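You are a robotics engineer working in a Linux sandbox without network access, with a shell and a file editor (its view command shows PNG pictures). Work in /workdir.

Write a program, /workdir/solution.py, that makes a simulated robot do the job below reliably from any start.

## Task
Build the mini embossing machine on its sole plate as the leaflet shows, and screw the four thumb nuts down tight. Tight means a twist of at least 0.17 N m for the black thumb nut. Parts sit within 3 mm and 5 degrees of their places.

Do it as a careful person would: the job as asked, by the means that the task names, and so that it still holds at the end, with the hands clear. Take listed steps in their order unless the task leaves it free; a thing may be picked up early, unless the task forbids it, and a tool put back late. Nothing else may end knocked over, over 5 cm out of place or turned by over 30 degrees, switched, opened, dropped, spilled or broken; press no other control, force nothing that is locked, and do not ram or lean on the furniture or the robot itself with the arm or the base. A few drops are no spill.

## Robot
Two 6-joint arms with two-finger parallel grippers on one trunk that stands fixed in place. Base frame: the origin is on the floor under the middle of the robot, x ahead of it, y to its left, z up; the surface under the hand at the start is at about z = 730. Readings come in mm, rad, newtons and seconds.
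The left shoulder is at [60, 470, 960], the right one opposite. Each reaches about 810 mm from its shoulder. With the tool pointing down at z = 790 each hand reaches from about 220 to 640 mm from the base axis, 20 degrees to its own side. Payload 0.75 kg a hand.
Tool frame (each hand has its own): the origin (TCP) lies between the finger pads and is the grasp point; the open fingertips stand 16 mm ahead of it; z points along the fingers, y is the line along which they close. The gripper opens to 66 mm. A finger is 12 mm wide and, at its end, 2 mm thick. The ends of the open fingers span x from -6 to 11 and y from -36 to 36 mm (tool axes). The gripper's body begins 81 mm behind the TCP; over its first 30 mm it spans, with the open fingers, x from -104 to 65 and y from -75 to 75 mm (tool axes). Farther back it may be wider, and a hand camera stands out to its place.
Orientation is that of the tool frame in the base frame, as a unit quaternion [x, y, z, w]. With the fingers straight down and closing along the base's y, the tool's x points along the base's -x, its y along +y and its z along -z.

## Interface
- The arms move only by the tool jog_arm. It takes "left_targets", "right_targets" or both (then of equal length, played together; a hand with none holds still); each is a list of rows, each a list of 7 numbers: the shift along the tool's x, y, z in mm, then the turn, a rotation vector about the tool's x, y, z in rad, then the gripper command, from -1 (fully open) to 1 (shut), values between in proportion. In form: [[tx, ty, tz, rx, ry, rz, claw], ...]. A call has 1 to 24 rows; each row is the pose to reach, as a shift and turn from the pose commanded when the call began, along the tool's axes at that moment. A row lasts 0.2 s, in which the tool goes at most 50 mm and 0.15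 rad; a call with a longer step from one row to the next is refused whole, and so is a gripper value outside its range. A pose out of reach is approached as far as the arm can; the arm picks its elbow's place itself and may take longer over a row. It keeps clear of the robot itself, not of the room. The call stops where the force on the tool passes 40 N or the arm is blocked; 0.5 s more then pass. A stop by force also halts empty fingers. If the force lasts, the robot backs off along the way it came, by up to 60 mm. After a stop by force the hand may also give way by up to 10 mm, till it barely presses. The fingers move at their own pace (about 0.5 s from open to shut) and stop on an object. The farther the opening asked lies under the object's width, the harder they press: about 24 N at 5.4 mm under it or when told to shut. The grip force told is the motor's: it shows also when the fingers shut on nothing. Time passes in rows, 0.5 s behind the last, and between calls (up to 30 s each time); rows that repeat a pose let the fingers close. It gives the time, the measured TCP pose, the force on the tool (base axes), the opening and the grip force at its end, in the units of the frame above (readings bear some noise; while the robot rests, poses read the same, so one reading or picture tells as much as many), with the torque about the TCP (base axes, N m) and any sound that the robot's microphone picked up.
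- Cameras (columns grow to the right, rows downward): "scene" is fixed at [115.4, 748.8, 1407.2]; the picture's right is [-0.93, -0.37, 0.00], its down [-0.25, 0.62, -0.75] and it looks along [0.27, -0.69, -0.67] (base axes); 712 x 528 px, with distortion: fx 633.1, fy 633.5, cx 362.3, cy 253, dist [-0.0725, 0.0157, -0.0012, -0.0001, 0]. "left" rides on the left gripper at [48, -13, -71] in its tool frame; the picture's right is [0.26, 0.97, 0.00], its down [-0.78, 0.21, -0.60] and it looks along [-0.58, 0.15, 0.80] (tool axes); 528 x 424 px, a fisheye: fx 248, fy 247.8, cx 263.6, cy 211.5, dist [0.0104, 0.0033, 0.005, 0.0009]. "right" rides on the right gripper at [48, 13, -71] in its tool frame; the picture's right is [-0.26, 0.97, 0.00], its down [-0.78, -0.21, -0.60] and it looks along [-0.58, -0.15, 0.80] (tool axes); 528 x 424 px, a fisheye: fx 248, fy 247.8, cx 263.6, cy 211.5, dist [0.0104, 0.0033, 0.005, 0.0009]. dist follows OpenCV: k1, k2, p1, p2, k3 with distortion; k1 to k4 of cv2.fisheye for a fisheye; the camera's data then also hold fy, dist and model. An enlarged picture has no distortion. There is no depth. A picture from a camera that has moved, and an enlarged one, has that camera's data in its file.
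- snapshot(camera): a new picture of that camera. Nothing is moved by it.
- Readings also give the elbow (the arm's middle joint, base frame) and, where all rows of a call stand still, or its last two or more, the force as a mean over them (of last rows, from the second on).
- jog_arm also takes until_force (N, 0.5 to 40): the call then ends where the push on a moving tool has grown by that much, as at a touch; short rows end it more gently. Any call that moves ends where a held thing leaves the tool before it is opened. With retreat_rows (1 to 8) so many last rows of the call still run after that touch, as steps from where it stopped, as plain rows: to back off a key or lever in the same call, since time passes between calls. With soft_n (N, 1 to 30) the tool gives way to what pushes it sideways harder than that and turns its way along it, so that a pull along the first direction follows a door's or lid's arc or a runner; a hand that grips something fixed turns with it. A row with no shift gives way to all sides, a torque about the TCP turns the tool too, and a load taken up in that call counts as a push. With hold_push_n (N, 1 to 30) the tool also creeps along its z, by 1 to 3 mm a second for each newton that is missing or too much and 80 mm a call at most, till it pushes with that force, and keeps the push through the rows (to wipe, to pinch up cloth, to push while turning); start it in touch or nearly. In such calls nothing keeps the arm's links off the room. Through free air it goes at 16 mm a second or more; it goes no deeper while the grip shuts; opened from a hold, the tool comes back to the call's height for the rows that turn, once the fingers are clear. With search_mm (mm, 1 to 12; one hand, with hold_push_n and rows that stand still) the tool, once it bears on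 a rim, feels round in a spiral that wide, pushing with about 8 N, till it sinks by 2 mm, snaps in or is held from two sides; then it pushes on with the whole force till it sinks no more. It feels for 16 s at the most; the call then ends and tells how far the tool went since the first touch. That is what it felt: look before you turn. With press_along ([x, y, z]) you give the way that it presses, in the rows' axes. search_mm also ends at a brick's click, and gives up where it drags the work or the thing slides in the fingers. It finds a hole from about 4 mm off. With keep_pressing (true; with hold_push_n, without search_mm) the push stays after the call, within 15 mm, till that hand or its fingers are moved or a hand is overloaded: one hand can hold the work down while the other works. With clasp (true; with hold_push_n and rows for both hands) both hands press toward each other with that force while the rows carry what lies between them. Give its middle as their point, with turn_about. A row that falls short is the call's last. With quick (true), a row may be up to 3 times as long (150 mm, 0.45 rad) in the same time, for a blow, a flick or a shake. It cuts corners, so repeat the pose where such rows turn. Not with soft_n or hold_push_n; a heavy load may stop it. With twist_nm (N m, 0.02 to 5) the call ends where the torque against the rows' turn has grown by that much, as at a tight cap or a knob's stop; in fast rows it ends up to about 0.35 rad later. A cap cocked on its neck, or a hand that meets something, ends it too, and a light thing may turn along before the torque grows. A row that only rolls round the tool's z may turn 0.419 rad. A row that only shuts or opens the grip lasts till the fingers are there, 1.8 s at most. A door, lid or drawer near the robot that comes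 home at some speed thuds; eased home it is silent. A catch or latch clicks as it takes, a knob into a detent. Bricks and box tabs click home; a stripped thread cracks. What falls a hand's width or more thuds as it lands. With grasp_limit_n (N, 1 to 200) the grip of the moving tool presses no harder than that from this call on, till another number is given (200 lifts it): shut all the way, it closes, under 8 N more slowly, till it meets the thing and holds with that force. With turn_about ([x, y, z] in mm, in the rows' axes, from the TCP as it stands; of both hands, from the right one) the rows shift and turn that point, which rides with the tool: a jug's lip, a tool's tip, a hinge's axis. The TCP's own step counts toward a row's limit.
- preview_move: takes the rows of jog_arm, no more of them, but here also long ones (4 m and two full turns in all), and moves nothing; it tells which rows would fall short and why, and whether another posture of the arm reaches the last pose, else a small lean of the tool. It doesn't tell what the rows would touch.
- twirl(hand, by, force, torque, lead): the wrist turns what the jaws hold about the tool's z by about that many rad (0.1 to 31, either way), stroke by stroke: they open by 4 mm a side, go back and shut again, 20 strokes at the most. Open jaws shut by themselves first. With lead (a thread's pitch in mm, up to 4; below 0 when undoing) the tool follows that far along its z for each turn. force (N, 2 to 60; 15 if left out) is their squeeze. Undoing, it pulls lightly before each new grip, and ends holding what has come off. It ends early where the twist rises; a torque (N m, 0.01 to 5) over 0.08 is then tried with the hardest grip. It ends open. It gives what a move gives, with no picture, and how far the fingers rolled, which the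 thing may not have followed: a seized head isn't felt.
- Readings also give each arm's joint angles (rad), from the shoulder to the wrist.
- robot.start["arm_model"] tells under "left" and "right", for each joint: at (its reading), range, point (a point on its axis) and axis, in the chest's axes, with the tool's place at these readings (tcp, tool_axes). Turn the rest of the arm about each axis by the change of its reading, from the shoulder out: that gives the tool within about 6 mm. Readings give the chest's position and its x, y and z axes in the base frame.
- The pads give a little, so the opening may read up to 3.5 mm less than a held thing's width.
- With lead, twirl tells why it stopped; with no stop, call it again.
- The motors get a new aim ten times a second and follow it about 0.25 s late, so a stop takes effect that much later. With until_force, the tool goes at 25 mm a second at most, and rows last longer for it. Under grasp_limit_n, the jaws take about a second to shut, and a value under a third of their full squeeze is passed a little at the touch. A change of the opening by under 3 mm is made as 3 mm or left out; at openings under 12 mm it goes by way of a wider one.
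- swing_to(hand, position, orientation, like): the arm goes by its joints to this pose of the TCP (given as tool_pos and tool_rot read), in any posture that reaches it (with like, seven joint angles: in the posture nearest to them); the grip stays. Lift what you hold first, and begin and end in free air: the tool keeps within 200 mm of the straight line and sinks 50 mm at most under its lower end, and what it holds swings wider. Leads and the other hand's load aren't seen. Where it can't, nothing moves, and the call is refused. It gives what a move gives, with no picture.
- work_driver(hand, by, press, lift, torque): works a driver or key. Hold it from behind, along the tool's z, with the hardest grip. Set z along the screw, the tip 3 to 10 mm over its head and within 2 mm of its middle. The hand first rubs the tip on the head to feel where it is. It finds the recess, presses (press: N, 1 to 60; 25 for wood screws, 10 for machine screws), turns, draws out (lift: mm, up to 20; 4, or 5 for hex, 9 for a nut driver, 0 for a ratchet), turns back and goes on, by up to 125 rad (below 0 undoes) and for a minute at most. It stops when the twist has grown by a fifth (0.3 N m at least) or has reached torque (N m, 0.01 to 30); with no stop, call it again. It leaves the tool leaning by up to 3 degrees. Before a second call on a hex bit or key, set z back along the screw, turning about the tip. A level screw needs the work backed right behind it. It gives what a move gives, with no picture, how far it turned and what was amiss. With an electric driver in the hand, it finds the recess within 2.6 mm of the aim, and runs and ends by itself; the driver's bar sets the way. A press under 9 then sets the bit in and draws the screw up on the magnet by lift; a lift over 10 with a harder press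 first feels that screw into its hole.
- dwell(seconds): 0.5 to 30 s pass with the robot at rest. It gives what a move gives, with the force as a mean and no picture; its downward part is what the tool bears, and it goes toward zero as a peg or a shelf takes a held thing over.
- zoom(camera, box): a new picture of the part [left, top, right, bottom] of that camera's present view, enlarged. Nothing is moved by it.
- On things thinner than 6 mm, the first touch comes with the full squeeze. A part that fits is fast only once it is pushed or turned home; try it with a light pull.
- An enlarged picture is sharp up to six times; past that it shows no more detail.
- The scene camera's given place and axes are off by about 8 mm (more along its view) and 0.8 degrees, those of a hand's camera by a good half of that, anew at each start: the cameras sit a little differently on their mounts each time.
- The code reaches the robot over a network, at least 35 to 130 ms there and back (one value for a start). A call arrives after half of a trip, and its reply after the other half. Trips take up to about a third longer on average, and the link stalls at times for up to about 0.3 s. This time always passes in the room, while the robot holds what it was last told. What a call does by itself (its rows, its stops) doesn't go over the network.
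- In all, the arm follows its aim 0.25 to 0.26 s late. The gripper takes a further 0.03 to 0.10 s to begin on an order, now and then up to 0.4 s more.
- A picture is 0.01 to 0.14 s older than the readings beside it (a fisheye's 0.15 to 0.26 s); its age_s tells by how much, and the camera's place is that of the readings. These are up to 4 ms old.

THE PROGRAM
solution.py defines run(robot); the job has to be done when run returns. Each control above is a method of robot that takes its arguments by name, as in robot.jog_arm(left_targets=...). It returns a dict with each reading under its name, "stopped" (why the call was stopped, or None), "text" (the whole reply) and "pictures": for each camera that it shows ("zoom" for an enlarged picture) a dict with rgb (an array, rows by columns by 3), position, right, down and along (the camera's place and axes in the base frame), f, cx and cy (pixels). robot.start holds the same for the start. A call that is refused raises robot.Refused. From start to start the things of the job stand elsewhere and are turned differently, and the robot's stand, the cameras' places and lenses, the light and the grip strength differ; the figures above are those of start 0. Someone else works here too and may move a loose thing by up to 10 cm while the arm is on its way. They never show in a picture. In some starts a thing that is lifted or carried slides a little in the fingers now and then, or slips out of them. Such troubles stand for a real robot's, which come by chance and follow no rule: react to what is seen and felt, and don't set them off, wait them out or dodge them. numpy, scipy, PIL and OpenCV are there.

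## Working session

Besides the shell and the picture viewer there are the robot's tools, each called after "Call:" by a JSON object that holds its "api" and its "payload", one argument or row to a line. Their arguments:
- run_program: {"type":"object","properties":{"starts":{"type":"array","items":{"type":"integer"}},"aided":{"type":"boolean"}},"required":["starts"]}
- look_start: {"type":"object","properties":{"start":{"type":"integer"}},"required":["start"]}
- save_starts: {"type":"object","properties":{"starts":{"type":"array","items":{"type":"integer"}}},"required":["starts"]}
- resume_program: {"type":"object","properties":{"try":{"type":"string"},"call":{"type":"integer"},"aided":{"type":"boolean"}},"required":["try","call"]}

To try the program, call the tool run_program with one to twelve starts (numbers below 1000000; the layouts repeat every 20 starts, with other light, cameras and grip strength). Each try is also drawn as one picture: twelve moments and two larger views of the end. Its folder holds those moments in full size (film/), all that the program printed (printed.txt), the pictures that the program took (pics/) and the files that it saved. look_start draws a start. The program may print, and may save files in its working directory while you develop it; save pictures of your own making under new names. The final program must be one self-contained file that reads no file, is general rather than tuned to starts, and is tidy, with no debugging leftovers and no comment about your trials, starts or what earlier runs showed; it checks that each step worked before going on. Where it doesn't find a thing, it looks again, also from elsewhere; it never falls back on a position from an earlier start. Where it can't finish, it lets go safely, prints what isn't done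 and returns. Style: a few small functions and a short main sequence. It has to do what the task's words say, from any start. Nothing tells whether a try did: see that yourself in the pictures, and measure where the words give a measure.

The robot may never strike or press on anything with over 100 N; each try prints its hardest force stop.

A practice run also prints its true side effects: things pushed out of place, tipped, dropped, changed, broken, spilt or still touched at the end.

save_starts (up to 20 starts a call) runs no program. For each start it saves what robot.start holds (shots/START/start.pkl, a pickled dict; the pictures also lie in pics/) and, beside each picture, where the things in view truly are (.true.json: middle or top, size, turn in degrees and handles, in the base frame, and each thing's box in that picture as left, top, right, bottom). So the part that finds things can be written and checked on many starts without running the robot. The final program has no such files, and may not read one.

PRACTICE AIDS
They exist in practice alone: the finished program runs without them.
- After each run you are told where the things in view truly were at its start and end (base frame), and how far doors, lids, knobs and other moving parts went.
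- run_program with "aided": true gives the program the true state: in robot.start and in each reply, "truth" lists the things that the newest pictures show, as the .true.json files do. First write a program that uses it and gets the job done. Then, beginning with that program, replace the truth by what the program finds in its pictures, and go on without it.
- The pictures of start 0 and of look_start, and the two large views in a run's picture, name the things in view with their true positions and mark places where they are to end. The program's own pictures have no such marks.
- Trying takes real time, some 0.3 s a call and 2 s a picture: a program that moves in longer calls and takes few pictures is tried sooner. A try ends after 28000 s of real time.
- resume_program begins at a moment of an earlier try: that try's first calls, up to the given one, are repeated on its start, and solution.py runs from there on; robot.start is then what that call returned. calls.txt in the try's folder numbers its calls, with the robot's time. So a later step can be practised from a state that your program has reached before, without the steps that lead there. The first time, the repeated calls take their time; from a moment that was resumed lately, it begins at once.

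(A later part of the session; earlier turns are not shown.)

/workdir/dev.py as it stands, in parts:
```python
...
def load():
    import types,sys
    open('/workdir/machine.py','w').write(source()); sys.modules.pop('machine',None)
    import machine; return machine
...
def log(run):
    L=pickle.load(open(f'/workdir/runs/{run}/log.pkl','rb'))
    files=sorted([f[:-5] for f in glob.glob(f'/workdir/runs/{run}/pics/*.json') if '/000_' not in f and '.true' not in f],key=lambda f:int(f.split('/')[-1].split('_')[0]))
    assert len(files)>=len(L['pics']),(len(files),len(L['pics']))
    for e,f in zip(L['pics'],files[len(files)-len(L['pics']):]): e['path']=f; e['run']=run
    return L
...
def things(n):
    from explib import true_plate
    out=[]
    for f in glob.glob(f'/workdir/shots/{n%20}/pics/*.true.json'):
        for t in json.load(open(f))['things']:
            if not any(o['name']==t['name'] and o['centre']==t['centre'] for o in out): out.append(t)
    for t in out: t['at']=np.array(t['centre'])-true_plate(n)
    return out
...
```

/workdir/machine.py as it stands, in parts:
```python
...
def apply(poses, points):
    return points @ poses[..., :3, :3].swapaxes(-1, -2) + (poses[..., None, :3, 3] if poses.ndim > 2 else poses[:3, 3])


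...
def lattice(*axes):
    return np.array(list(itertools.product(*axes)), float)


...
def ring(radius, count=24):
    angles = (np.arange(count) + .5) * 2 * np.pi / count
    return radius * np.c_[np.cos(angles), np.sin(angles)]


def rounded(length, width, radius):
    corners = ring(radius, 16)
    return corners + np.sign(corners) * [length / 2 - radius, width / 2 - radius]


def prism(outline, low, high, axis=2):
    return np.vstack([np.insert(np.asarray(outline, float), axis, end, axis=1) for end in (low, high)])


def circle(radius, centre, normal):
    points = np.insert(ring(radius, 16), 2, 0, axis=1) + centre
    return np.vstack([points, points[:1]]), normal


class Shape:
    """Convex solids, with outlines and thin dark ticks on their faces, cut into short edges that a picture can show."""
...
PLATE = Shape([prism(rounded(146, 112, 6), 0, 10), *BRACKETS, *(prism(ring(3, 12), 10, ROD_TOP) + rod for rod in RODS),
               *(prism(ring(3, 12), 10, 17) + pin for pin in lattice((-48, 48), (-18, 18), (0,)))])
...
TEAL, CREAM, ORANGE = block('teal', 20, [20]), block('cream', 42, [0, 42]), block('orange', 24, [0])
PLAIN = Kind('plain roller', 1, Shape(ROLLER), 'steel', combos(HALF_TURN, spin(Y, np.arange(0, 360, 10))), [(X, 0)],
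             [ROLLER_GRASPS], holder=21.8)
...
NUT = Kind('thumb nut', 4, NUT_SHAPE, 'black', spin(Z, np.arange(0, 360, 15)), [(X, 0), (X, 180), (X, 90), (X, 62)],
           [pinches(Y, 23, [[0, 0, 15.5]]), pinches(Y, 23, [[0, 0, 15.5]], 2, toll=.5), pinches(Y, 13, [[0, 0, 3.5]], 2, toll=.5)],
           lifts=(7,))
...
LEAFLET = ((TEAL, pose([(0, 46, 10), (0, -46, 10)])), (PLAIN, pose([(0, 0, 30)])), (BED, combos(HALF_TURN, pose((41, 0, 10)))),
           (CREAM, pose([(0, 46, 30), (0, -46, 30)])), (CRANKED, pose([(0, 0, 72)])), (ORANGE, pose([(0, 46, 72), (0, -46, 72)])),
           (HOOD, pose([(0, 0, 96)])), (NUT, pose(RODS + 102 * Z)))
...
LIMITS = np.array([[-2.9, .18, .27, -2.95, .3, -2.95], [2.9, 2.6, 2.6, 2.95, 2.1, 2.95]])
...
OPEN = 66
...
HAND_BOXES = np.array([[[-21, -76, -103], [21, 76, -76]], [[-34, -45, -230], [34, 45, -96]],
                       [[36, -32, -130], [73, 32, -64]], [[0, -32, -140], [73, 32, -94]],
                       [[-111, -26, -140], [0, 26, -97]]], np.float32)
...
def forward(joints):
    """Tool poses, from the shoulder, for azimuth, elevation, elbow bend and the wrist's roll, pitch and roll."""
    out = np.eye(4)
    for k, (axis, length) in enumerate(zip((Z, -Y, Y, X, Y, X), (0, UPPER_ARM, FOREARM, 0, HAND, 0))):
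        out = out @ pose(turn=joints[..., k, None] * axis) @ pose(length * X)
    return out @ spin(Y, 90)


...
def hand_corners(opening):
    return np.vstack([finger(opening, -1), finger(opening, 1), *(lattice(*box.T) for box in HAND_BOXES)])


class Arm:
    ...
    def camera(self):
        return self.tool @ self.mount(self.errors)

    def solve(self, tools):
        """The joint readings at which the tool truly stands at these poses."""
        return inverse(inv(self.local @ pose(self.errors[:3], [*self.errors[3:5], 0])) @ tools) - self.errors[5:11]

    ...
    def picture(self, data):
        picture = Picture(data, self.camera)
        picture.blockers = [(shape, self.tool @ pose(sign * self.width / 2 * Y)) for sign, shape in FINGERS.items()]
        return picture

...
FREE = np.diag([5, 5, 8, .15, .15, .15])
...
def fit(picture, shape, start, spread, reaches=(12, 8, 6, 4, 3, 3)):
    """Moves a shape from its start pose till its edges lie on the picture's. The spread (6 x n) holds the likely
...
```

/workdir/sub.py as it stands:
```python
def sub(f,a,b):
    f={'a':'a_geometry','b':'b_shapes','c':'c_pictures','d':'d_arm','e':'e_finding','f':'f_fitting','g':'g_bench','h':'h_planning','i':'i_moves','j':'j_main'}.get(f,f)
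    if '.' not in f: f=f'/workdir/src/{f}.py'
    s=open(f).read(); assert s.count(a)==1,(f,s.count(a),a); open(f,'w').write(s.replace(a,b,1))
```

```bash
cd /workdir; python3 - <<'E'
import dev
seen=set()
for t in dev.things(0):
    if t['name'] not in seen: seen.add(t['name']); print(t['name'],t['size'] if 'size' in t else t)
E
cat > t48.py <<'E'
"""depth bias of inspect fits under model variants"""
import dev,sys; m=dev.load()
from machine import *
import glob,collections
D=collections.defaultdict(list)
for r in sorted(glob.glob('runs/02[12]_*')):
    for e in dev.log(r[5:])['pics']:
        if e['tag']=='inspect' and e.get('kind') and e['share']>.6:
            k=e['kind'][0]; seats=[s for kk,ss in LEAFLET if kk is k for s in ss]
            mid=apply(e['place'],k.shape.middle); s=min(seats,key=lambda s:norm(mid-apply(s,k.shape.middle)))
            if norm(mid-apply(s,k.shape.middle))>4.5 or r.endswith(('start4','start15')): continue
            p=dev.picture(m,e); p.blockers+=[(PLATE,np.eye(4))]
            for kk,ss in LEAFLET:
                if kk is k: break
                p.blockers+=[(kk.shape,x) for x in ss]
            p.tones; D[k].append((p,s,e['place']))
def test(k,shape,label):
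    out=[]
    for p,s,pl in D[k]:
        r=fit(p,shape,pl,FREE/2,(5,4,3,3)); o=apply(r.place,k.shape.middle)-apply(s,k.shape.middle)
        sight=apply(s,k.shape.middle)-p.camera[:3,3]; d=norm(sight); u=sight/d
        out.append((o@u/d*100,norm(o-u*(o@u)),r.share,*(o-u*(o@u))))
    o=np.array(out); print(k.name[:6],label,'bias %.2f sd %.2f lat %.2f share %.3f'%(o[:,0].mean(),o[:,0].std(),o[:,1].mean(),o[:,2].mean()),o[:,3:].mean(0),flush=True)
def blk(height,grooves,L=76,W=14,r=4,g=4.5,h=4,dz=0):
    marks = [circle(h, (x, 0, z), Z if z else -Z) for x in (-28, 28) for z in (0, height)]
    for z in grooves:
        up, angles = (Z if z else -Z), np.linspace(0, np.pi, 7)[:, None]
        arc = g * (np.cos(angles) * X - np.sin(angles) * up) + z * Z
        marks += [(arc + W/2 * side, side) for side in (Y, -Y)] + [(end + W/2 * np.array([Y, -Y]), up) for end in arc[[0, -1]]]
    return Shape([prism(rounded(L, W, r), -dz, height+dz)], marks)
if __name__=='__main__':
  for k,h,g in ((TEAL,20,[20]),(CREAM,42,[0,42]),(ORANGE,24,[0])):
    for kw in ({},dict(L=76.5),dict(L=77),dict(W=14.5),dict(W=13.5),dict(r=3),dict(r=2),dict(r=5),dict(dz=.25),dict(h=3.6),dict(h=4.4),dict(g=5),dict(g=4)): test(k,blk(h,g,**kw),kw)
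  for a,b,c,d in((10.8,4.1,37,53.7),(11,4.1,37,53.7),(11.2,4.1,37,53.7),(11,4.1,37.5,53.7),(11,4.1,38,53.7),(11,4.1,37,54.5),(11,4.3,37,53.7)):
    test(PLAIN,Shape((np.vstack([prism(ring(a), -c+1, c-1, 1), prism(ring(a-1), -c, c, 1)]), prism(ring(b, 12), -d, d, 1))),(a,b,c,d))
  for a,b,t in((11.6,6.6,21),(11.8,6.6,21),(12,6.6,21),(11.8,6.8,21),(11.8,6.6,21.5)):
    test(NUT,Shape([prism(ring(b, 16), 0, 9),np.vstack([prism(ring(a, 16), 10.5, t-.7), prism(ring(a-.3, 16), t, t), prism(ring(b, 16), 8, 8)])],[circle(3.3, (0, 0, t), Z), circle(3.3, (0, 0, 0), -Z)]),(a,b,t))
E
OPENBLAS_NUM_THREADS=1 python3 t48.py
```

```text
teal bearing block [14.0, 76.0, 20.0]
cream bearing block [14.0, 76.0, 42.0]
orange bearing block [14.0, 76.0, 24.0]
plain steel roller [108.0, 22.0, 22.0]
roller with crank [140.0, 22.0, 55.0]
cream feed bed [58.0, 56.0, 30.0]
teal machine hood [106.0, 76.0, 24.0]
black thumb nut [24.0, 24.0, 21.0]
sole plate [112.0, 146.0, 110.0]
teal b {} bias -0.44 sd 0.91 lat 0.83 share 0.912 [ 0.16 -0.14  0.01]
teal b {'L': 76.5} bias -0.21 sd 0.97 lat 0.82 share 0.904 [ 0.11 -0.15 -0.01]
teal b {'L': 77} bias -0.10 sd 1.05 lat 0.82 share 0.885 [ 0.1  -0.15 -0.02]
teal b {'W': 14.5} bias 0.85 sd 1.14 lat 0.92 share 0.910 [ 0.18 -0.22 -0.03]
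teal b {'W': 13.5} bias -1.61 sd 1.33 lat 0.99 share 0.830 [ 0.12 -0.17 -0.02]
teal b {'r': 3} bias -0.19 sd 1.01 lat 0.83 share 0.900 [ 0.11 -0.15 -0.01]
teal b {'r': 2} bias -0.14 sd 1.18 lat 0.84 share 0.895 [ 0.11 -0.14 -0.02]
teal b {'r': 5} bias -0.77 sd 0.81 lat 0.80 share 0.902 [ 0.12 -0.15 -0.01]
teal b {'dz': 0.25} bias -0.39 sd 0.90 lat 0.82 share 0.902 [ 0.11 -0.15 -0.04]
teal b {'h': 3.6} bias -0.36 sd 0.90 lat 0.85 share 0.911 [ 0.09 -0.15 -0.04]
teal b {'h': 4.4} bias -0.52 sd 1.00 lat 0.80 share 0.857 [ 0.1  -0.14  0.02]
teal b {'g': 5} bias -0.69 sd 1.05 lat 0.89 share 0.871 [ 0.26 -0.14  0.07]
teal b {'g': 4} bias -0.64 sd 0.99 lat 0.84 share 0.898 [ 0.23 -0.15  0.04]
cream  {} bias -0.78 sd 0.60 lat 0.75 share 0.777 [-0.43  0.02  0.  ]
cream  {'L': 76.5} bias -0.61 sd 0.93 lat 0.75 share 0.754 [-0.44  0.01  0.  ]
cream  {'L': 77} bias -0.40 sd 1.14 lat 0.69 share 0.743 [-0.43 -0.    0.01]
cream  {'W': 14.5} bias -0.15 sd 0.71 lat 0.73 share 0.798 [-0.29 -0.1  -0.01]
cream  {'W': 13.5} bias -1.48 sd 1.17 lat 0.86 share 0.733 [-0.5   0.07  0.01]
cream  {'r': 3} bias -0.41 sd 0.60 lat 0.73 share 0.757 [-0.32 -0.   -0.01]
cream  {'r': 2} bias -0.59 sd 0.94 lat 0.77 share 0.744 [-0.38 -0.06 -0.01]
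cream  {'r': 5} bias -1.18 sd 0.56 lat 0.67 share 0.787 [-0.26  0.05 -0.02]
cream  {'dz': 0.25} bias -0.69 sd 0.61 lat 0.76 share 0.760 [-0.41  0.03 -0.  ]
cream  {'h': 3.6} bias -0.66 sd 0.60 lat 0.83 share 0.772 [-0.43  0.03 -0.03]
cream  {'h': 4.4} bias -1.35 sd 1.28 lat 0.71 share 0.737 [-0.44  0.02  0.01]
cream  {'g': 5} bias -1.38 sd 1.21 lat 1.02 share 0.747 [-0.64 -0.01  0.01]
cream  {'g': 4} bias -0.95 sd 0.89 lat 0.79 share 0.765 [-0.55  0.01  0.  ]
orange {} bias -0.86 sd 0.65 lat 0.68 share 0.897 [-0.14 -0.06 -0.01]
orange {'L': 76.5} bias -0.63 sd 0.92 lat 0.74 share 0.880 [-0.15 -0.08 -0.  ]
orange {'L': 77} bias -0.86 sd 1.03 lat 0.65 share 0.859 [ 0.08 -0.06 -0.01]
orange {'W': 14.5} bias 0.11 sd 0.93 lat 0.75 share 0.884 [-0.16  0.06 -0.01]
orange {'W': 13.5} bias -2.06 sd 1.56 lat 0.75 share 0.761 [-0.07 -0.07 -0.  ]
orange {'r': 3} bias -0.68 sd 0.69 lat 0.72 share 0.885 [-0.16 -0.09 -0.01]
orange {'r': 2} bias -0.71 sd 0.82 lat 0.71 share 0.874 [-0.11 -0.09  0.  ]
orange {'r': 5} bias -1.46 sd 0.80 lat 0.69 share 0.886 [-0.13 -0.09 -0.01]
orange {'dz': 0.25} bias -0.72 sd 0.60 lat 0.70 share 0.895 [-0.16 -0.07 -0.02]
orange {'h': 3.6} bias -0.96 sd 0.91 lat 0.70 share 0.910 [-0.16 -0.07 -0.01]
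orange {'h': 4.4} bias -1.02 sd 0.81 lat 0.75 share 0.834 [-0.1  -0.08 -0.01]
orange {'g': 5} bias -0.87 sd 0.63 lat 0.68 share 0.896 [-0.15 -0.04 -0.01]
orange {'g': 4} bias -0.85 sd 0.66 lat 0.68 share 0.899 [-0.14 -0.06 -0.01]
plain  (10.8, 4.1, 37, 53.7) bias -1.57 sd 0.89 lat 0.98 share 0.823 [-0.02 -0.23 -0.12]
plain  (11, 4.1, 37, 53.7) bias -0.63 sd 0.93 lat 1.02 share 0.831 [-0.02 -0.24 -0.13]
plain  (11.2, 4.1, 37, 53.7) bias 0.02 sd 0.87 lat 1.06 share 0.820 [-0.03 -0.28 -0.16]
plain  (11, 4.1, 37.5, 53.7) bias -0.38 sd 0.93 lat 1.16 share 0.848 [ 0.01 -0.32 -0.15]
plain  (11, 4.1, 38, 53.7) bias -0.25 sd 0.92 lat 1.09 share 0.850 [ 0.02 -0.34 -0.16]
plain  (11, 4.1, 37, 54.5) bias -0.68 sd 0.86 lat 1.00 share 0.810 [-0.01 -0.18 -0.13]
plain  (11, 4.3, 37, 53.7) bias -0.61 sd 0.94 lat 1.02 share 0.826 [-0.02 -0.25 -0.14]
thumb  (11.6, 6.6, 21) bias -0.71 sd 0.60 lat 0.91 share 0.761 [-0.3   0.15 -0.  ]
thumb  (11.8, 6.6, 21) bias 0.71 sd 0.58 lat 0.93 share 0.766 [-0.29  0.13  0.  ]
thumb  (12, 6.6, 21) bias 2.09 sd 0.59 lat 1.00 share 0.760 [-0.28  0.05  0.  ]
thumb  (11.8, 6.8, 21) bias 0.68 sd 0.57 lat 0.97 share 0.765 [-0.29  0.19  0.  ]
thumb  (11.8, 6.6, 21.5) bias 1.05 sd 0.68 lat 0.99 share 0.757 [-0.33  0.23 -0.01]
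```

```bash
cd /workdir; cat runs/02[1-4]*/log.txt | grep '   jog' | sed -E 's/.* M \[[^]]*\] ?//' | sed -E 's/[0-9.]+/N/g' | cut -c1-260 | sort | uniq -c | sort -rn | head -20; grep -h TRY runs/024_start0/log.txt | cut -c1-420 | head -8
```

```text
   6583 
    222  right hand out of reach, approached as far as the arm can: row N (row N: the arm would meet the robot's body; short by N mm and N rad)
    120  left hand out of reach, approached as far as the arm can: row N (row N: the arm would meet the robot's body; short by N mm and N rad)
     25 stopped in row N (right hand): the torque grew by the amount asked; the commanded pose is now the measured one
     20 stopped in row N (left hand): the torque grew by the amount asked; the commanded pose is now the measured one
     18 stopped in row N (left hand): the force on the tool passed its limit at N N (the readings are from after the stop); the commanded pose is now the measured one
      3 stopped in row N (right hand): it sank and bears again, or is held from two sides; the commanded pose is now the measured one
      2 stopped in row N (right hand): the held thing left the tool; the commanded pose is now the measured one
      1 stopped in row N (left hand): it sank and bears again, or is held from two sides; the commanded pose is now the measured one
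      1  heard: thud
[145 t=151] TRY 0 mouth [-0.6 -1.5  0.2] touch [-0.4 -0.6 -6.8] end [-0.4 -0.6 -6.8] 0 
[158 t=162] TRY 1 mouth [-0.8  1.6  0.7] touch [-0.9  1.3 -9.4] end [-0.9  1.3 -9.4] 0 
[172 t=184] TRY 2 mouth [2.9 1.1 0.4] touch [ 3.3  2.  -3.4] end [  1.3   1.4 -63.1] 11 right joints allow a turn about the tool's z of: [2.094, -4.014] | the right tool went since the first touch: [-1.9, -0.5, -59.6]
[182 t=204] TRY 3 mouth [ 1.5 -0.3  0.4] touch [ 2.9  1.6 -2.9] end [  0.6   1.8 -66.2] 12 right joints allow a turn about the tool's z of: [2.094, -4.014] | the right tool went since the first touch: [-2.1, 0.4, -63.2]
[192 t=224] TRY 4 mouth [ 0.9 -2.4 -0.3] touch [ 1.7 -2.3 -3.6] end [  0.9   1.1 -87.1] 12 right joints allow a turn about the tool's z of: [2.094, -4.014] | the right tool went since the first touch: [-0.8, 3.5, -83.7]
[202 t=251] TRY 5 mouth [ 3.2 -1.5  0. ] touch [ 3.1 -1.9 -3.8] end [  0.6   1.5 -66.3] 18 right joints allow a turn about the tool's z of: [2.094, -4.014] | the right tool went since the first touch: [-2.3, 3.1, -62.4]
[210 t=258] TRY 6 mouth [-1.3 -1.4  0.2] touch [-1.  -0.6 -7.5] end [-1.  -0.6 -7.5] 0 
[223 t=268] TRY 7 mouth [-0.6 -2.7 -0.9] touch [-0.8 -1.  -7.7] end [-0.8 -1.  -7.7] 0 
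```

```bash
cd /workdir; for s in 1 6 18; do echo == $s; grep -h 'SAY\|lower False' runs/022_start$s/log.txt | cut -c1-110; done; grep -B12 -A3 'lower False' runs/022_start6/log.txt | cut -c1-150 | head -90
```

```text
== 1
[392 t=401] SAY Trying again: the teal bearing block does not sit in its place.
[396 t=407] SAY Trying again: the teal bearing block is not where it was seen.
[400 t=412] SAY Trying again: the teal bearing block is not where it was seen.
[404 t=417] SAY Trying again: the teal bearing block is not where it was seen.
[408 t=423] SAY Trying again: the teal bearing block is not where it was seen.
[412 t=427] SAY Trying again: the teal bearing block is not where it was seen.
[416 t=433] SAY Trying again: the teal bearing block is not where it was seen.
[483 t=514] SAY Trying again: the plain roller does not sit in its place.
[509 t=551]  lower False [ 1.8 -0.7  4.8]
[615 t=686]  lower False [ 1.9 -1.7 81.1]
[770 t=907] SAY Trying again: the orange bearing block is not where it was seen.
[1526 t=2315] SAY A thumb nut may not be tight.
== 6
[165 t=184] SAY Trying again: the teal bearing block does not sit in its place.
[259 t=302] SAY Trying again: the plain roller does not sit in its place.
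[292 t=348] SAY Trying again: the plain roller does not sit in its place.
[324 t=392] SAY Trying again: the plain roller does not sit in its place.
[374 t=456]  lower False [ 2.2 -2.1  8.2]
[576 t=709]  lower False [ 1.5 -1.7 37.5]
[591 t=724]  lower False [ 1.4 -2.7 36.6]
[664 t=817]  lower False [1.7 0.6 5.9]
[674 t=828]  lower False [1.5 0.9 6.5]
[684 t=838]  lower False [0.8 1.2 7.9]
[694 t=849]  lower False [1.8 0.1 5.5]
[705 t=866] SAY Trying again: the thumb nut does not go down.
[728 t=894]  lower False [ 1.6 -4.4 12.1]
[738 t=904]  lower False [ 0.2 -1.1  7.1]
== 18
[257 t=280] SAY Trying again: the teal bearing block keeps moving in the fingers.
[297 t=336] SAY Trying again: the teal bearing block is not where it was seen.
[357 t=418]  lower False [2.1 1.3 7.9]
[377 t=441] SAY Trying again: the plain roller does not sit in its place.
[430 t=519]  lower False [ 0.6 -4.3  8.9]
[444 t=535]  lower False [ 1.8 -3.3  7.8]
[1136 t=1753] SAY Trying again: no grasp takes the thumb nut to its seat.
[1140 t=1760] SAY Trying again: no grasp takes the thumb nut to its seat.
[1144 t=1765] SAY Trying again: no grasp takes the thumb nut to its seat.
[1147 t=1770] SAY Trying again: no grasp takes the thumb nut to its seat.
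[1151 t=1775] SAY Trying again: no grasp takes the thumb nut to its seat.
[1154 t=1780] SAY Trying again: no grasp takes the thumb nut to its seat.
[1158 t=1785] SAY Trying again: no grasp takes the thumb nut to its seat.
[1161 t=1790] SAY Trying again: no grasp takes the thumb nut to its seat.
[1165 t=1795] SAY Trying again: no grasp takes the thumb nut to its seat.
[1168 t=1800] SAY Trying again: no grasp takes the thumb nut to its seat.
[1172 t=1805] SAY Trying again: no grasp takes the thumb nut to its seat.
[1175 t=1811] SAY Trying again: no grasp takes the thumb nut to its seat.
[1179 t=1816] SAY Trying again: no grasp takes the thumb nut to its seat.
[1182 t=1821] SAY Trying again: no grasp takes the thumb nut to its seat.
[1186 t=1826] SAY Trying again: no grasp takes the thumb nut to its seat.
[1189 t=1831] SAY Trying again: no grasp takes the thumb nut to its seat.
[1193 t=1836] SAY Trying again: no grasp takes the thumb nut to its seat.
[1196 t=1841] SAY Trying again: no grasp takes the thumb nut to its seat.
[1200 t=1846] SAY Trying again: no grasp takes the thumb nut to its seat.
[1203 t=1852] SAY Trying again: no grasp takes the thumb nut to its seat.
[1207 t=1857] SAY Trying again: no grasp takes the thumb nut to its seat.
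[1210 t=1862] SAY Trying again: no grasp takes the thumb nut to its seat.
[1214 t=1867] SAY Trying again: no grasp takes the thumb nut to its seat.
[1217 t=1872] SAY Trying again: no grasp takes the thumb nut to its seat.
[1221 t=1877] SAY Trying again: no grasp takes the thumb nut to its seat.
[1224 t=1882] SAY Trying again: no grasp takes the thumb nut to its seat.
[1228 t=1887] SAY Trying again: no grasp takes the thumb nut to its seat.
[1231 t=1892] SAY Trying again: no grasp takes the thumb nut to its seat.
[1235 t=1898] SAY Trying again: no grasp takes the thumb nut to its seat.
[1238 t=1903] SAY Trying again: no grasp takes the thumb nut to its seat.
[1238 t=1903] SAY Stopped: the thumb nut could not be built in. Not built in: thumb nut.
[362 t=439] PUT (array([-41.,   0.,  10.]), 'lean', 15, 'seat')
[363 t=444]    jog l 18 tip [-57.5   1.7 154.1] lean 16 w 57.1 F [-12.3  18.9  -3.4] M [-0.29 -0.08 -0.02] 
[364 t=445]    jog l 2 tip [-54.8   1.6 142.7] lean 16 w 57.1 F [ 1.3 -4.3  4.9] M [0.36 0.13 0.06] 
[366 t=445]  held [-0.1 -0.1  0.  -0.2  0.2  0. ] share 0.88
[367 t=447]    jog l 8 tip [-54.7   2.1  49.1] lean 15 w 57.1 F [ 2.1 -4.4  3.8] M [0.26 0.29 0.09] 
[368 t=448]    jog l 2 tip [-54.9   2.   44. ] lean 15 w 57.1 F [ 3.1 -4.1  3.1] M [0.32 0.1  0.03] 
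[369 t=449]    jog l 2 tip [-55.7   2.1  43.5] lean 15 w 57.1 F [ 4.1 -5.5 -5. ] M [-0.28 -0.19 -0.1 ] 
[370 t=450]    jog l 2 tip [-56.6   1.4  43.8] lean 15 w 57.1 F [  8.5 -11.5  -5.6] M [-0.1   0.03  0.01] 
[371 t=451]    jog l 2 tip [-56.8   0.5  43.5] lean 15 w 57.1 F [ 12.  -20.3  -5.2] M [0.36 0.17 0.07] 
[372 t=452]    jog l 2 tip [-57.3   2.2  43.8] lean 15 w 57.1 F [ 2.6 -4.1 -6.4] M [-0.36 -0.08 -0.02] 
[373 t=453]    jog l 3 tip [-54.4  -1.1  41.5] lean 16 w 57.1 F [-4.4  7.1  6. ] M [ 0.12 -0.06 -0.01] 
[374 t=456]    jog l 12 tip [-53.9  -1.7  41.2] lean 16 w 56.8 F [  9.1 -14.8   0.5] M [0.36 0.17 0.01] 
[374 t=456]  lower False [ 2.2 -2.1  8.2]
[375 t=459]    jog l 11 tip [-56.9   2.4 135.9] lean 15 w 56.8 F [ 3.  -3.7 -5.8] M [-0.16 -0.21 -0.04] 
[376 t=459]  held [ 0.  -0.1  0.1 -0.3 -0.   0.1] share 0.88
[376 t=459] PUT (array([-41.,   0.,  10.]), 'lean', 15, 'seat')
--
[564 t=695]    jog l 2 tip [-12.8 -45.1 134.2] lean 29 w 13.2 F [ 5.7 -8.7  4. ] M [0.27 0.29 0.11] 
[566 t=695]  held [ 0.1 -0.4  0.1 -1.  -0.6 -0.1] share 0.84
[567 t=696]    jog l 2 tip [-11.7 -44.5 132.3] lean 29 w 13.2 F [ 15.7 -26.6   0.5] M [0.24 0.26 0.08] 
[568 t=697]    jog l 2 tip [-11.3 -44.2 131.4] lean 30 w 13.2 F [ 16.8 -27.1  -1.1] M [0.25 0.26 0.12] 
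[569 t=698]    jog l 2 tip [-12.2 -44.5 133.2] lean 30 w 13.2 F [-7.4 13.1  0. ] M [-0.08 -0.08 -0.03] 
[570 t=699]    jog l 2 tip [-12.2 -44.8 132. ] lean 30 w 13.2 F [-14.6  22.7  -1.9] M [-0.21 -0.21 -0.08] 
[571 t=700]    jog l 2 tip [-13.3 -47.1 131.4] lean 29 w 13.2 F [ 0.8 -2.4  2.7] M [0.28 0.08 0.12] 
[572 t=701]    jog l 2 tip [-13.1 -45.1 131.9] lean 29 w 13.2 F [-10.6  15.6  -0.7] M [-0.31 -0.03 -0.08] 
[573 t=702]    jog l 2 tip [-11.8 -46.  131.1] lean 30 w 13.2 F [-1.3  1.2  3.6] M [0.26 0.3  0.17] 
[574 t=704]    jog l 10 tip [-11.4 -47.1 128.3] lean 30 w 13.2 F [ 14.5 -26.    1.1] M [0.31 0.13 0.14] 
[575 t=706]    jog l 5 tip [-10.8 -47.5 127.2] lean 31 w 13.2 F [-1.7 -1.4 17.3] M [0.56 0.19 0.26] 
[576 t=709]    jog l 14 tip [-10.6 -47.4 127. ] lean 31 w 13.2 F [  5.5 -12.9  12.1] M [ 0.56 -0.17  0.1 ] 
[576 t=709]  lower False [ 1.5 -1.7 37.5]
[577 t=710]    jog l 3 tip [-12.9 -44.8 125. ] lean 29 w 13.2 F [-9.5 16.1 -1.1] M [-0.21 -0.2  -0.11] 
[578 t=710]  held [ 0.4 -0.   0.5  0.  -0.7  0.1] share 0.84
[578 t=710] PUT (array([  0., -46.,  72.]), 'lean', 30, 'seat')
[579 t=712]    jog l 3 tip [-14.2 -45.2 141.2] lean 30 w 13.2 F [ 14.8 -23.7  -0.2] M [0.25 0.26 0.09] 
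[580 t=712]    jog l 2 tip [-14.2 -44.6 133. ] lean 30 w 13.2 F [ 16.1 -27.5  -0.6] M [0.24 0.25 0.12] 
[582 t=712]  held [-0.1  0.3 -0.2  0.8  0.7  0.1] share 0.81
[583 t=714]    jog l 2 tip [-11.9 -45.4 135.2] lean 30 w 13.2 F [-14.   23.6  -2.1] M [-0.23 -0.21 -0.1 ] 
[584 t=714]    jog l 2 tip [-11.9 -45.1 133.8] lean 29 w 13.2 F [-7.1 10.   1.4] M [0.31 0.1  0.12] 
[585 t=716]    jog l 2 tip [-11.1 -46.3 130.8] lean 30 w 13.2 F [-9.2 16.8 -0.1] M [-0.06  0.1   0.02] 
[586 t=716]    jog l 2 tip [-13.2 -45.  127.9] lean 29 w 13.2 F [ 17.  -27.8  -1.4] M [0.29 0.06 0.13] 
[587 t=718]    jog l 2 tip [-13.  -44.5 130.6] lean 29 w 13.2 F [-13.4  23.3  -1.6] M [-0.35 -0.05 -0.07] 
[588 t=719]    jog l 2 tip [-12.4 -45.5 131.2] lean 29 w 13.2 F [-14.6  24.3  -2.3] M [-0.32 -0.2  -0.11] 
[589 t=720]    jog l 2 tip [-11.7 -46.6 129.2] lean 29 w 13.2 F [ 4.1 -6.5  4.4] M [0.27 0.22 0.13] 
[590 t=721]    jog l 5 tip [-10.3 -48.8 125.9] lean 31 w 13.2 F [  2.3 -10.8  20.5] M [0.65 0.13 0.28] 
[591 t=724]    jog l 14 tip [-10.4 -48.4 125.8] lean 31 w 13.2 F [  5.4 -13.   13. ] M [ 0.52 -0.11  0.23] 
[591 t=724]  lower False [ 1.4 -2.7 36.6]
[592 t=726]    jog l 3 tip [-13.4 -45.6 134.8] lean 29 w 13.2 F [-9.4 13.9 -5. ] M [-0.22 -0.23 -0.09] 
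[593 t=726]  held [ 0.3 -0.4  0.7 -0.9 -0.6  0.4] share 0.85
[593 t=726] PUT (array([  0., -46.,  78.]), 'lean', 30, 'seat')
--
[653 t=802]  held [ 0.2  0.6 -0.7 -1.5 -0.3  1.1] share 0.68
[653 t=802] PUT (array([-156.,  -50.,   11.]), 'lean', 52, 'stop')
[654 t=808]    jog r 21 tip [-140.3  -55.   140.8] lean 53 w 22.7 F [ -2.8 -12.3   3.5] M [-0.11  0.01 -0.24] 
[655 t=809]    jog r 4 tip [-140.4  -54.4   56.4] lean 53 w 22.7 F [-1.9 -0.2  4.1] M [-0.18 -0.15 -0.28] 
[657 t=809]  held [ 0.  -0.1  0.1  0.2 -0.8  1.4] share 0.64
[658 t=811]    jog r 3 tip [-139.2  -55.    21.6] lean 52 w 22.7 F [ -3.9 -11.8   5.9] M [-0.14 -0.21 -0.09] 
[659 t=812]    jog r 2 tip [-140.6  -52.7   21.3] lean 51 w 22.7 F [-0.5 -2.6 -4.9] M [-0.13 -0.16 -0.06] 
[660 t=812]    jog r 2 tip [-142.   -51.7   21.8] lean 52 w 22.7 F [ 1.3 -3.6 -5.5] M [0.19 0.28 0.21] 
[661 t=813]    jog r 2 tip [-141.8  -51.3   22.3] lean 52 w 22.7 F [ 0.1 -3.9 -5.9] M [0.2  0.21 0.23] 
[662 t=814]    jog r 2 tip [-141.1  -51.4   23.9] lean 51 w 22.7 F [ 0.4  4.4 -7. ] M [-0.11 -0.13 -0.2 ] 
[663 t=815]    jog r 3 tip [-140.5  -50.9   20.1] lean 52 w 22.7 F [ -3.7 -12.1   5.4] M [-0.11 -0.15 -0.21]  right hand out of reach, approached as f
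[664 t=817]    jog r 10 tip [-139.9  -50.2   17.9] lean 52 w 22.7 F [ -3.9 -11.4   5.4] M [-0.16 -0.13 -0.29]  right hand out of reach, approached as 
[664 t=817]  lower False [1.7 0.6 5.9]
[665 t=818]    jog r 5 tip [-140.4  -48.1   63.6] lean 51 w 22.7 F [ 3.4 13.1 -8.3] M [0.21 0.18 0.29] 
[666 t=818]  held [ 0.1 -0.1  0.5  2.4  0.3  0.7] share 0.62
[666 t=818] PUT (array([-156.,  -50.,   11.]), 'lean', 52, 'stop')
[667 t=821]    jog r 4 tip [-140.9  -50.   151.7] lean 52 w 22.7 F [ 2.8 14.4 -4. ] M [-0.16 -0.07 -0.22] 
[668 t=822]    jog r 5 tip [-140.7  -49.2   64.5] lean 52 w 22.7 F [ -2.  -10.8   3.9] M [ 0.01 -0.02  0.04] 
[670 t=822]  held [ 0.  -0.   0.1  0.1 -0.3  0.5] share 0.60
[671 t=824]    jog r 4 tip [-141.8  -49.7   29.6] lean 52 w 22.7 F [ -2.3 -11.8   5.8] M [-0.17 -0.17 -0.24] 
[672 t=825]    jog r 2 tip [-142.3  -49.1   26.3] lean 52 w 22.7 F [ -2.7 -11.2   5.1] M [-0.23 -0.3  -0.09] 
[673 t=826]    jog r 4 tip [-142.6  -49.7   20.6] lean 51 w 22.7 F [ -3.9 -11.5   5.7] M [-0.17 -0.16 -0.25]  right hand out of reach, approached as f
[674 t=828]    jog r 12 tip [-140.8  -49.1   18.8] lean 51 w 22.7 F [ -3.  -11.    5.6] M [-0.18 -0.17 -0.26]  right hand out of reach, approached as 
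[674 t=828]  lower False [1.5 0.9 6.5]
[675 t=829]    jog r 5 tip [-140.6  -47.8   64.8] lean 51 w 22.7 F [ 4.2 12.4 -7.9] M [0.19 0.21 0.3 ] 
[676 t=829]  held [-0.   0.  -0.   0.  -0.2  0.1] share 0.60
[676 t=829] PUT (array([-156.,  -50.,   11.]), 'lean', 51, 'stop')
[677 t=832]    jog r 4 tip [-141.4  -53.5  149.6] lean 51 w 22.7 F [-0.1 -1.5 -8.4] M [0.2  0.05 0.32] 
[678 t=833]    jog r 5 tip [-140.9  -52.6   64.3] lean 51 w 22.7 F [-2.4 -8.8  4.1] M [-0.15 -0.1  -0.29] 
[680 t=833]  held [-0.1 -0.  -0.1 -0.1  0.3  0.4] share 0.62
[681 t=835]    jog r 4 tip [-141.9  -52.    28.7] lean 51 w 22.7 F [ -2.  -11.8   5.1] M [-0.19 -0.17 -0.28] 
[682 t=836]    jog r 2 tip [-141.7  -50.8   26.5] lean 52 w 22.7 F [ -2.1 -10.1   5.2] M [-0.09 -0.04 -0.17] 
[683 t=837]    jog r 4 tip [-141.3  -50.8   21. ] lean 52 w 22.7 F [ -3.5 -11.1   5.7] M [-0.15 -0.16 -0.26]  right hand out of reach, approached as f
[684 t=838]    jog r 10 tip [-141.3  -48.8   20.2] lean 52 w 22.7 F [ -3.  -10.8   5.3] M [-0.16 -0.18 -0.31]  right hand out of reach, approached as 
[684 t=838]  lower False [0.8 1.2 7.9]
[685 t=840]    jog r 5 tip [-141.5  -48.2   64.7] lean 52 w 22.7 F [ 2.9 12.7 -8.2] M [0.21 0.14 0.29] 
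[686 t=840]  held [-0.   0.  -0.  -0.1 -0.   0.6] share 0.62
[686 t=840] PUT (array([-156.,  -50.,   11.]), 'lean', 52, 'stop')
[687 t=843]    jog r 4 tip [-142.4  -50.2  143.8] lean 51 w 22.7 F [-0.7 -1.6 -7.8] M [0.23 0.07 0.3 ] 
[688 t=844]    jog r 4 tip [-140.6  -48.8   65. ] lean 52 w 22.7 F [0.3 4.3 2.7] M [-0.2  -0.11 -0.33] 
```

```bash
cd /workdir; grep -n -B7 -A12 'left the tool' runs/02[1-4]*/log.txt | cut -c1-190 | head -60; grep -h TRY runs/024_start{6,15}/log.txt | cut -c1-100
```

```text
runs/021_start10/log.txt-719-[777 t=1342]    jog r 23 tip [ 27.1 -48.  117. ] lean 37 w 38.5 F [-25.3 -14.5  -0.1] M [ 0.01 -0.29 -0.27] 
runs/021_start10/log.txt-720-[778 t=1343]    jog r 2 tip [ 28.6 -47.4 123.2] lean 37 w 38.5 F [-27.  -14.4  -0.5] M [ 0.23 -0.19 -0.21] 
runs/021_start10/log.txt-721-[779 t=1344]    jog r 2 tip [ 29.3 -46.7 125.3] lean 38 w 38.5 F [-19.1  -9.7  -3. ] M [ 0.05 -0.35 -0.24] 
runs/021_start10/log.txt-722-[780 t=1353]    jog r 23 tip [ 27.  -45.5 124.8] lean 38 w 22.4 F [ 9.9 15.2  5.4] M [-0.34  0.14 -0.4 ] stopped in row 23 (right hand): the torque grew by the a
runs/021_start10/log.txt-723-[781 t=1359]    jog r 22 tip [ 27.7 -46.9 118.4] lean 38 w 38.2 F [-22.9 -12.6   0. ] M [ 0.08 -0.15 -0.17] 
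runs/021_start10/log.txt-724-[782 t=1360]    jog r 2 tip [ 28.  -49.2 111.3] lean 37 w 38.2 F [24.1 13.3 -1. ] M [-0.09  0.38  0.21] 
runs/021_start10/log.txt-725-[783 t=1361]    jog r 2 tip [ 28.1 -49.5 111.1] lean 37 w 38.2 F [27.6 15.9 -2.5] M [0.01 0.21 0.19] 
runs/021_start10/log.txt:726:[784 t=1367]    jog r 23 tip [ 19.9 -52.  112.9] lean 36 w 0.0 F [-9.2 -7.   1.6] M [ 0.27 -0.25 -0.03] stopped in row 13 (right hand): the held thing left the t
runs/021_start10/log.txt-727-[785 t=1369]    jog r 2 tip [ 30.5 -56.3 117.8] lean 37 w 37.4 F [-15.2 -18.1   7.6] M [-0.47  0.57  0.4 ] 
runs/021_start10/log.txt-728-[786 t=1369]    jog r 1 tip [ 30.8 -56.  118.2] lean 37 w 37.7 F [-14.9 -17.8   8. ] M [-0.36  0.51  0.45] 
runs/021_start10/log.txt-729-[787 t=1372]    jog r 10 tip [ 14.6 -68.1 180.4] lean 37 w 38.0 F [-1.4  0.7 -7.9] M [ 0.22 -0.29 -0.02] 
runs/021_start10/log.txt-730-[788 t=1373]    jog r 1 tip [ 15.3 -67.9 182.5] lean 37 w 66.0 F [ 1.2  1.4 -7.6] M [ 0.21 -0.24 -0.06] 
runs/021_start10/log.txt-731-[788 t=1373]  screwed (True,)
runs/021_start10/log.txt-732-[791 t=1378]    jog r 22 tip [ 19.1 -50.3 219.5] lean 25 w 66.0 F [-19.9 -18.7  -6.3] M [ 0.26 -0.21 -0.04] 
runs/021_start10/log.txt-733-[792 t=1379]    jog r 2 tip [ 18.6 -49.7 219.5] lean 25 w 66.0 F [-13.3 -11.3  -3.2] M [ 0.11 -0.31 -0.01] 
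runs/021_start10/log.txt-734-[794 t=1379]  inspect [ 1.   0.2  4.5 -1.  -0.4  0.2] share 0.26
runs/021_start10/log.txt-735-[794 t=1379] STROKE right 110 lean 37
runs/021_start10/log.txt-736-[795 t=1385]    jog r 22 tip [ 21.4 -50.6 169.7] lean 37 w 66.0 F [13.8 10.5 -1.8] M [-0.04  0.07 -0.01] 
runs/021_start10/log.txt-737-[796 t=1386]    jog r 2 tip [ 21.  -50.3 169. ] lean 37 w 66.0 F [17.6 14.6 -1.2] M [-0.17  0.34  0.  ] 
runs/021_start10/log.txt-738-[798 t=1388]    jog r 9 tip [ 25.1 -46.7 128.5] lean 37 w 38.0 F [-13.3 -11.8   1.3] M [-0.23  0.32  0.05] 
runs/021_start10/log.txt-739-[799 t=1391]    jog r 12 tip [ 28.1 -44.3 127.7] lean 38 w 38.0 F [-25.9 -13.   -0.2] M [ 0.2  -0.2  -0.24] 
runs/021_start10/log.txt-740-[800 t=1392]    jog r 2 tip [ 28.6 -46.7 126.1] lean 38 w 38.0 F [5.6 4.1 2.8] M [-0.02  0.23  0.2 ] 
runs/021_start10/log.txt:741:[801 t=1396]    jog r 23 tip [ 34.7 -60.7 115.5] lean 36 w 0.0 F [-12.3  -6.7  -1.2] M [ 0.21 -0.3  -0.17] stopped in row 8 (right hand): the held thing left the
runs/021_start10/log.txt-742-[802 t=1398]    jog r 7 tip [ 28.9 -46.8 124.5] lean 38 w 38.0 F [-25.8 -13.4   0.1] M [ 0.01 -0.23 -0.23] 
runs/021_start10/log.txt-743-[803 t=1402]    jog r 23 tip [ 27.2 -46.9 123.9] lean 37 w 22.4 F [-17.3  -9.5  -3.4] M [ 0.06 -0.29 -0.31] stopped in row 8 (right hand): the torque grew by the
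runs/021_start10/log.txt-744-[804 t=1405]    jog r 6 tip [ 28.  -47.8 116.7] lean 37 w 38.2 F [18.1 12.8 -3.5] M [-0.18  0.36  0.08] 
runs/021_start10/log.txt-745-[805 t=1405]    jog r 1 tip [ 28.  -47.9 116.8] lean 37 w 38.2 F [17.4 13.5 -3.2] M [-0.22  0.37  0.09] 
runs/021_start10/log.txt-746-[806 t=1407]    jog r 6 tip [ 22.  -52.6 160.6] lean 37 w 38.2 F [ 0.  -1.  -7.7] M [ 0.29 -0.26 -0.06] 
runs/021_start10/log.txt-747-[807 t=1408]    jog r 1 tip [ 22.2 -52.6 162.2] lean 37 w 66.0 F [-0.3  1.8 -6. ] M [ 0.13 -0.27 -0.01] 
runs/021_start10/log.txt-748-[807 t=1408]  screwed (True,)
runs/021_start10/log.txt-749-[810 t=1413]    jog r 22 tip [ 19.3 -50.2 223.2] lean 25 w 66.0 F [-4.  -2.2 -0.3] M [-0.09 -0.06  0.03] 
runs/021_start10/log.txt-750-[811 t=1414]    jog r 2 tip [ 18.7 -51.7 224.7] lean 25 w 66.0 F [-19.9 -15.6  -7. ] M [ 0.2  -0.32  0.  ] 
runs/021_start10/log.txt-751-[813 t=1414]  inspect [-0.6 -0.1  2.4 -0.1 -0.3  7.9] share 0.74
runs/021_start10/log.txt-752-[813 t=1414] STROKE right 110 lean 37
runs/021_start10/log.txt-753-[814 t=1420]    jog r 22 tip [ 23.4 -50.8 167.1] lean 37 w 66.0 F [16.9 13.5 -2. ] M [-0.27  0.3   0.07] 
[186 t=222] TRY 0 mouth [-0.8 -0.5  0.1] touch [-0.6  0.1 -6.3] end [  0.3  -0.2 -89.5] 12 right joi
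[199 t=246] TRY 1 mouth [-1.9  1.7 -0.1] touch [-0.9  3.8 -4.2] end [ -1.3  -1.8 -50.8] 13 right joi
[216 t=272] TRY 2 mouth [-2.3  2.8 -0.6] touch [-2.3  3.1 -3.4] end [ -2.3  -2.2 -49.7] 12 right joi
[229 t=283] TRY 3 mouth [-1.8  0.8 -1.3] touch [-0.3  1.  -6.6] end [-0.3  1.  -6.6] 0 
[243 t=305] TRY 4 mouth [ 3.1 -0.9 -0.5] touch [ 3.4 -0.4 -4.2] end [  0.4   1.  -90.7] 11 right joi
[257 t=328] TRY 5 mouth [-1.5 -2.2  0.9] touch [-0.8 -2.4 -3.9] end [  0.5  -0.1 -88. ] 12 right joi
[271 t=353] TRY 6 mouth [-0.6 -0.5  1.2] touch [-0.3 -0.  -6.1] end [  0.6   0.4 -86.6] 12 right joi
[285 t=375] TRY 7 mouth [-0.8  2.1 -0.2] touch [-0.6  2.4 -4.1] end [ -1.6   0.4 -86.7] 10 right joi
[296 t=397] TRY 8 mouth [-1.2 -3.7  0. ] touch [-1.2 -3.6 -4.1] end [  0.4  -1.6 -53.4] 12 right joi
[309 t=408] TRY 9 mouth [ 2.   1.4 -0.5] touch [  0.9   0.3 -10.7] end [  0.9   0.3 -10.7] 0 
[318 t=415] TRY 10 mouth [2.3 1.  0.1] touch [ 2.5  1.7 -7.4] end [ 2.5  1.7 -7.4] 0 
[332 t=430] TRY 11 mouth [ 4.1 -1.7  1.3] touch [ 5.8 -4.1 -3.9] end [  4.1  -1.  -27.5] 4 right joi
[251 t=329] TRY 0 mouth [-0.4 -1.4 -0.7] touch [ 0.9 -1.5 -3.2] end [ -1.9   0.7 -53. ] 12 left join
[263 t=350] TRY 1 mouth [ 0.8 -2.3  0.1] touch [ 1.5 -3.  -3. ] end [ -1.7   1.  -64.1] 11 left join
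[275 t=371] TRY 2 mouth [-1.7  3.2 -0.4] touch [-1.   2.4 -3.4] end [ -1.7   0.6 -55. ] 10 left join
[289 t=401] TRY 3 mouth [2.4 0.6 1. ] touch [ 3.1 -0.5  1.1] end [  7.4  -6.4 -13.4] 17 left joints 
[304 t=426] TRY 4 mouth [-3.3 -1.6  0.7] touch [-2.1 -2.7  0.7] end [ 3.4 -5.  -6.8] 8 left joints a
[318 t=454] TRY 5 mouth [2.7 3.  1.5] touch [3.4 1.4 0.8] end [ 5.4 -1.6 -0.8] 17 left joints allow 
[334 t=472] TRY 6 mouth [-0.7 -1.2  0.5] touch [ 0.3 -1.6 -6.8] end [ 0.3 -1.6 -6.8] 0 
[345 t=485] TRY 7 mouth [-1.8  1.9  0. ] touch [-2.1  2.3 -7.6] end [-2.1  2.3 -7.6] 0 
[358 t=511] TRY 8 mouth [-3.4  0.6 -0.4] touch [-3.7  1.2 -6.2] end [ -0.6   7.7 -87.3] 13 left join
[372 t=540] TRY 9 mouth [ 2.5 -2.3  3. ] touch [ 2.3 -0.3 -5.1] end [  5.2   6.5 -86.8] 13 left join
[386 t=568] TRY 10 mouth [ 1.2 -3.4  1.1] touch [ 1.5 -3.8 -3.9] end [  2.    2.8 -86.7] 13 left joi
[400 t=598] TRY 11 mouth [ 2.6 -3.1  1.7] touch [ 3.1 -4.2 -6. ] end [  4.    2.2 -88.2] 13 left joi
```

```bash
cd /workdir; cp -r src tmp/src_v022; cat > tmp/e1.py <<'E'
import sys; sys.path.insert(0,'/workdir')
from sub import sub
sub('b',"Shape([prism(rounded(76, 14, 4), 0, height)], marks)","Shape([prism(rounded(76.2, 14.2, 4), 0, height)], marks)")
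sub('b',"np.vstack([prism(ring(10.8), -36, 36, 1), prism(ring(9.8), -37, 37, 1)]), prism(ring(4.1, 12), -53.7, 53.7, 1)","np.vstack([prism(ring(11), -37, 37, 1), prism(ring(10), -38, 38, 1)]), prism(ring(4.1, 12), -53.8, 53.8, 1)")
sub('b',"prism(ring(11.6, 16), 10.5, 20.3), prism(ring(11.3, 16), 21, 21)","prism(ring(11.7, 16), 10.5, 20.3), prism(ring(11.4, 16), 21, 21)")
sub('d',"[[-2.9, .18, .27, -2.95, .3, -2.95], [2.9, 2.6, 2.6, 2.95, 2.1, 2.95]]","[[-2.9, .18, .38, -2.95, .3, -2.95], [2.9, 2.6, 2.4, 2.95, 2.1, 2.95]]")
sub('d',"""# Spread of""","""HAND_REAR = lattice(*HAND_BOXES[1].T)[::2]
STAND_CORNER, STAND_ROOM = np.array([40, -205]), 115
# Spread of""")
sub('d','''        """How far (rad) these poses are inside the joints' limits."""
        joints = self.solve(tools)
        return np.minimum(joints - LIMITS[0], LIMITS[1] - joints).min(-1)
''','''        """How far (rad) these poses are inside the joints' limits, and the like for the hand's room from the robot's stand."""
        joints, corners = self.solve(tools), apply(tools, hand_corners(OPEN)[16:])[..., ::2] - self.errors[:3:2]
        room = norm((corners - STAND_CORNER).clip(0), axis=-1).min(-1) - STAND_ROOM
        return np.minimum(np.minimum(joints - LIMITS[0], LIMITS[1] - joints).min(-1), room / 100)
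''')
E
python3 tmp/e1.py; cat > t49.py <<'E'
"""stand model against logs"""
import dev; m=dev.load()
from machine import *
import glob,re,pickle
for r in sorted(glob.glob('runs/02[1-4]_*')):
    L=pickle.load(open(r+'/log.pkl','rb'))['ctrl']; bad={int(l[1:].split()[0]) for l in open(r+'/log.txt') if "robot's body" in l}
    rows=[]
    for c in L:
        T=forward(c[7]+c[9]); T2=forward(c[7])
        out=[]
        for pts in (hand_corners(OPEN)[16:],lattice(*HAND_BOXES[1].T)[::2],np.array([[0,0,-200.]]),np.array([[0,0,-140.]])):
            out.append(norm((apply(T,pts)[:,::2]-STAND_CORNER).clip(0),axis=-1).min())
        rows.append((c[0] in bad,*out,c[7][2]))
    a=np.array(rows,float); B=a[a[:,0]>0]; G=a[a[:,0]==0]
    print(r,len(B),'bad max',B[:,1:].max(0) if len(B) else '','good min',np.sort(G[:,1:],0)[2])
E
python3 t49.py
```

```text
Traceback (most recent call last):
  File "/workdir/t49.py", line 6, in <module>
    L=pickle.load(open(r+'/log.pkl','rb'))['ctrl']; bad={int(l[1:].split()[0]) for l in open(r+'/log.txt') if "robot's body" in l}
      ~~~~~~~~~~~~~~~~~~~~~~~~~~~~~~~~~~~~^^^^^^^^
KeyError: 'ctrl'
```

```bash
cd /workdir; sed -i 's/02\[1-4\]/02[2-4]/' t49.py; python3 t49.py
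```

```text
runs/022_start1 0 bad max  good min [120.16 159.15 186.61 190.38   0.33]
runs/022_start11 0 bad max  good min [169.43 175.52 228.48 254.96   0.42]
runs/022_start15 208 bad max [ 89.48 200.97 220.99 204.65   1.05] good min [ 83.47 194.07 213.49 197.32   0.4 ]
runs/022_start18 0 bad max  good min [125.3  232.72 257.8  241.26   0.28]
runs/022_start4 0 bad max  good min [137.47 261.08 281.92 257.03   0.19]
runs/022_start5 120 bad max [ 69.05 194.7  210.33 187.13   2.35] good min [131.28 260.74 278.87 249.55   0.47]
runs/022_start6 14 bad max [ 62.12 117.78 138.47 134.55   1.52] good min [ 67.28 127.12 146.79 141.32   0.31]
runs/022_start7 0 bad max  good min [204.03 234.05 288.82 300.21   0.16]Traceback (most recent call last):
  File "/workdir/t49.py", line 14, in <module>
    a=np.array(rows,float); B=a[a[:,0]>0]; G=a[a[:,0]==0]
                                ~^^^^^
IndexError: too many indices for array: array is 1-dimensional, but 2 were indexed
```

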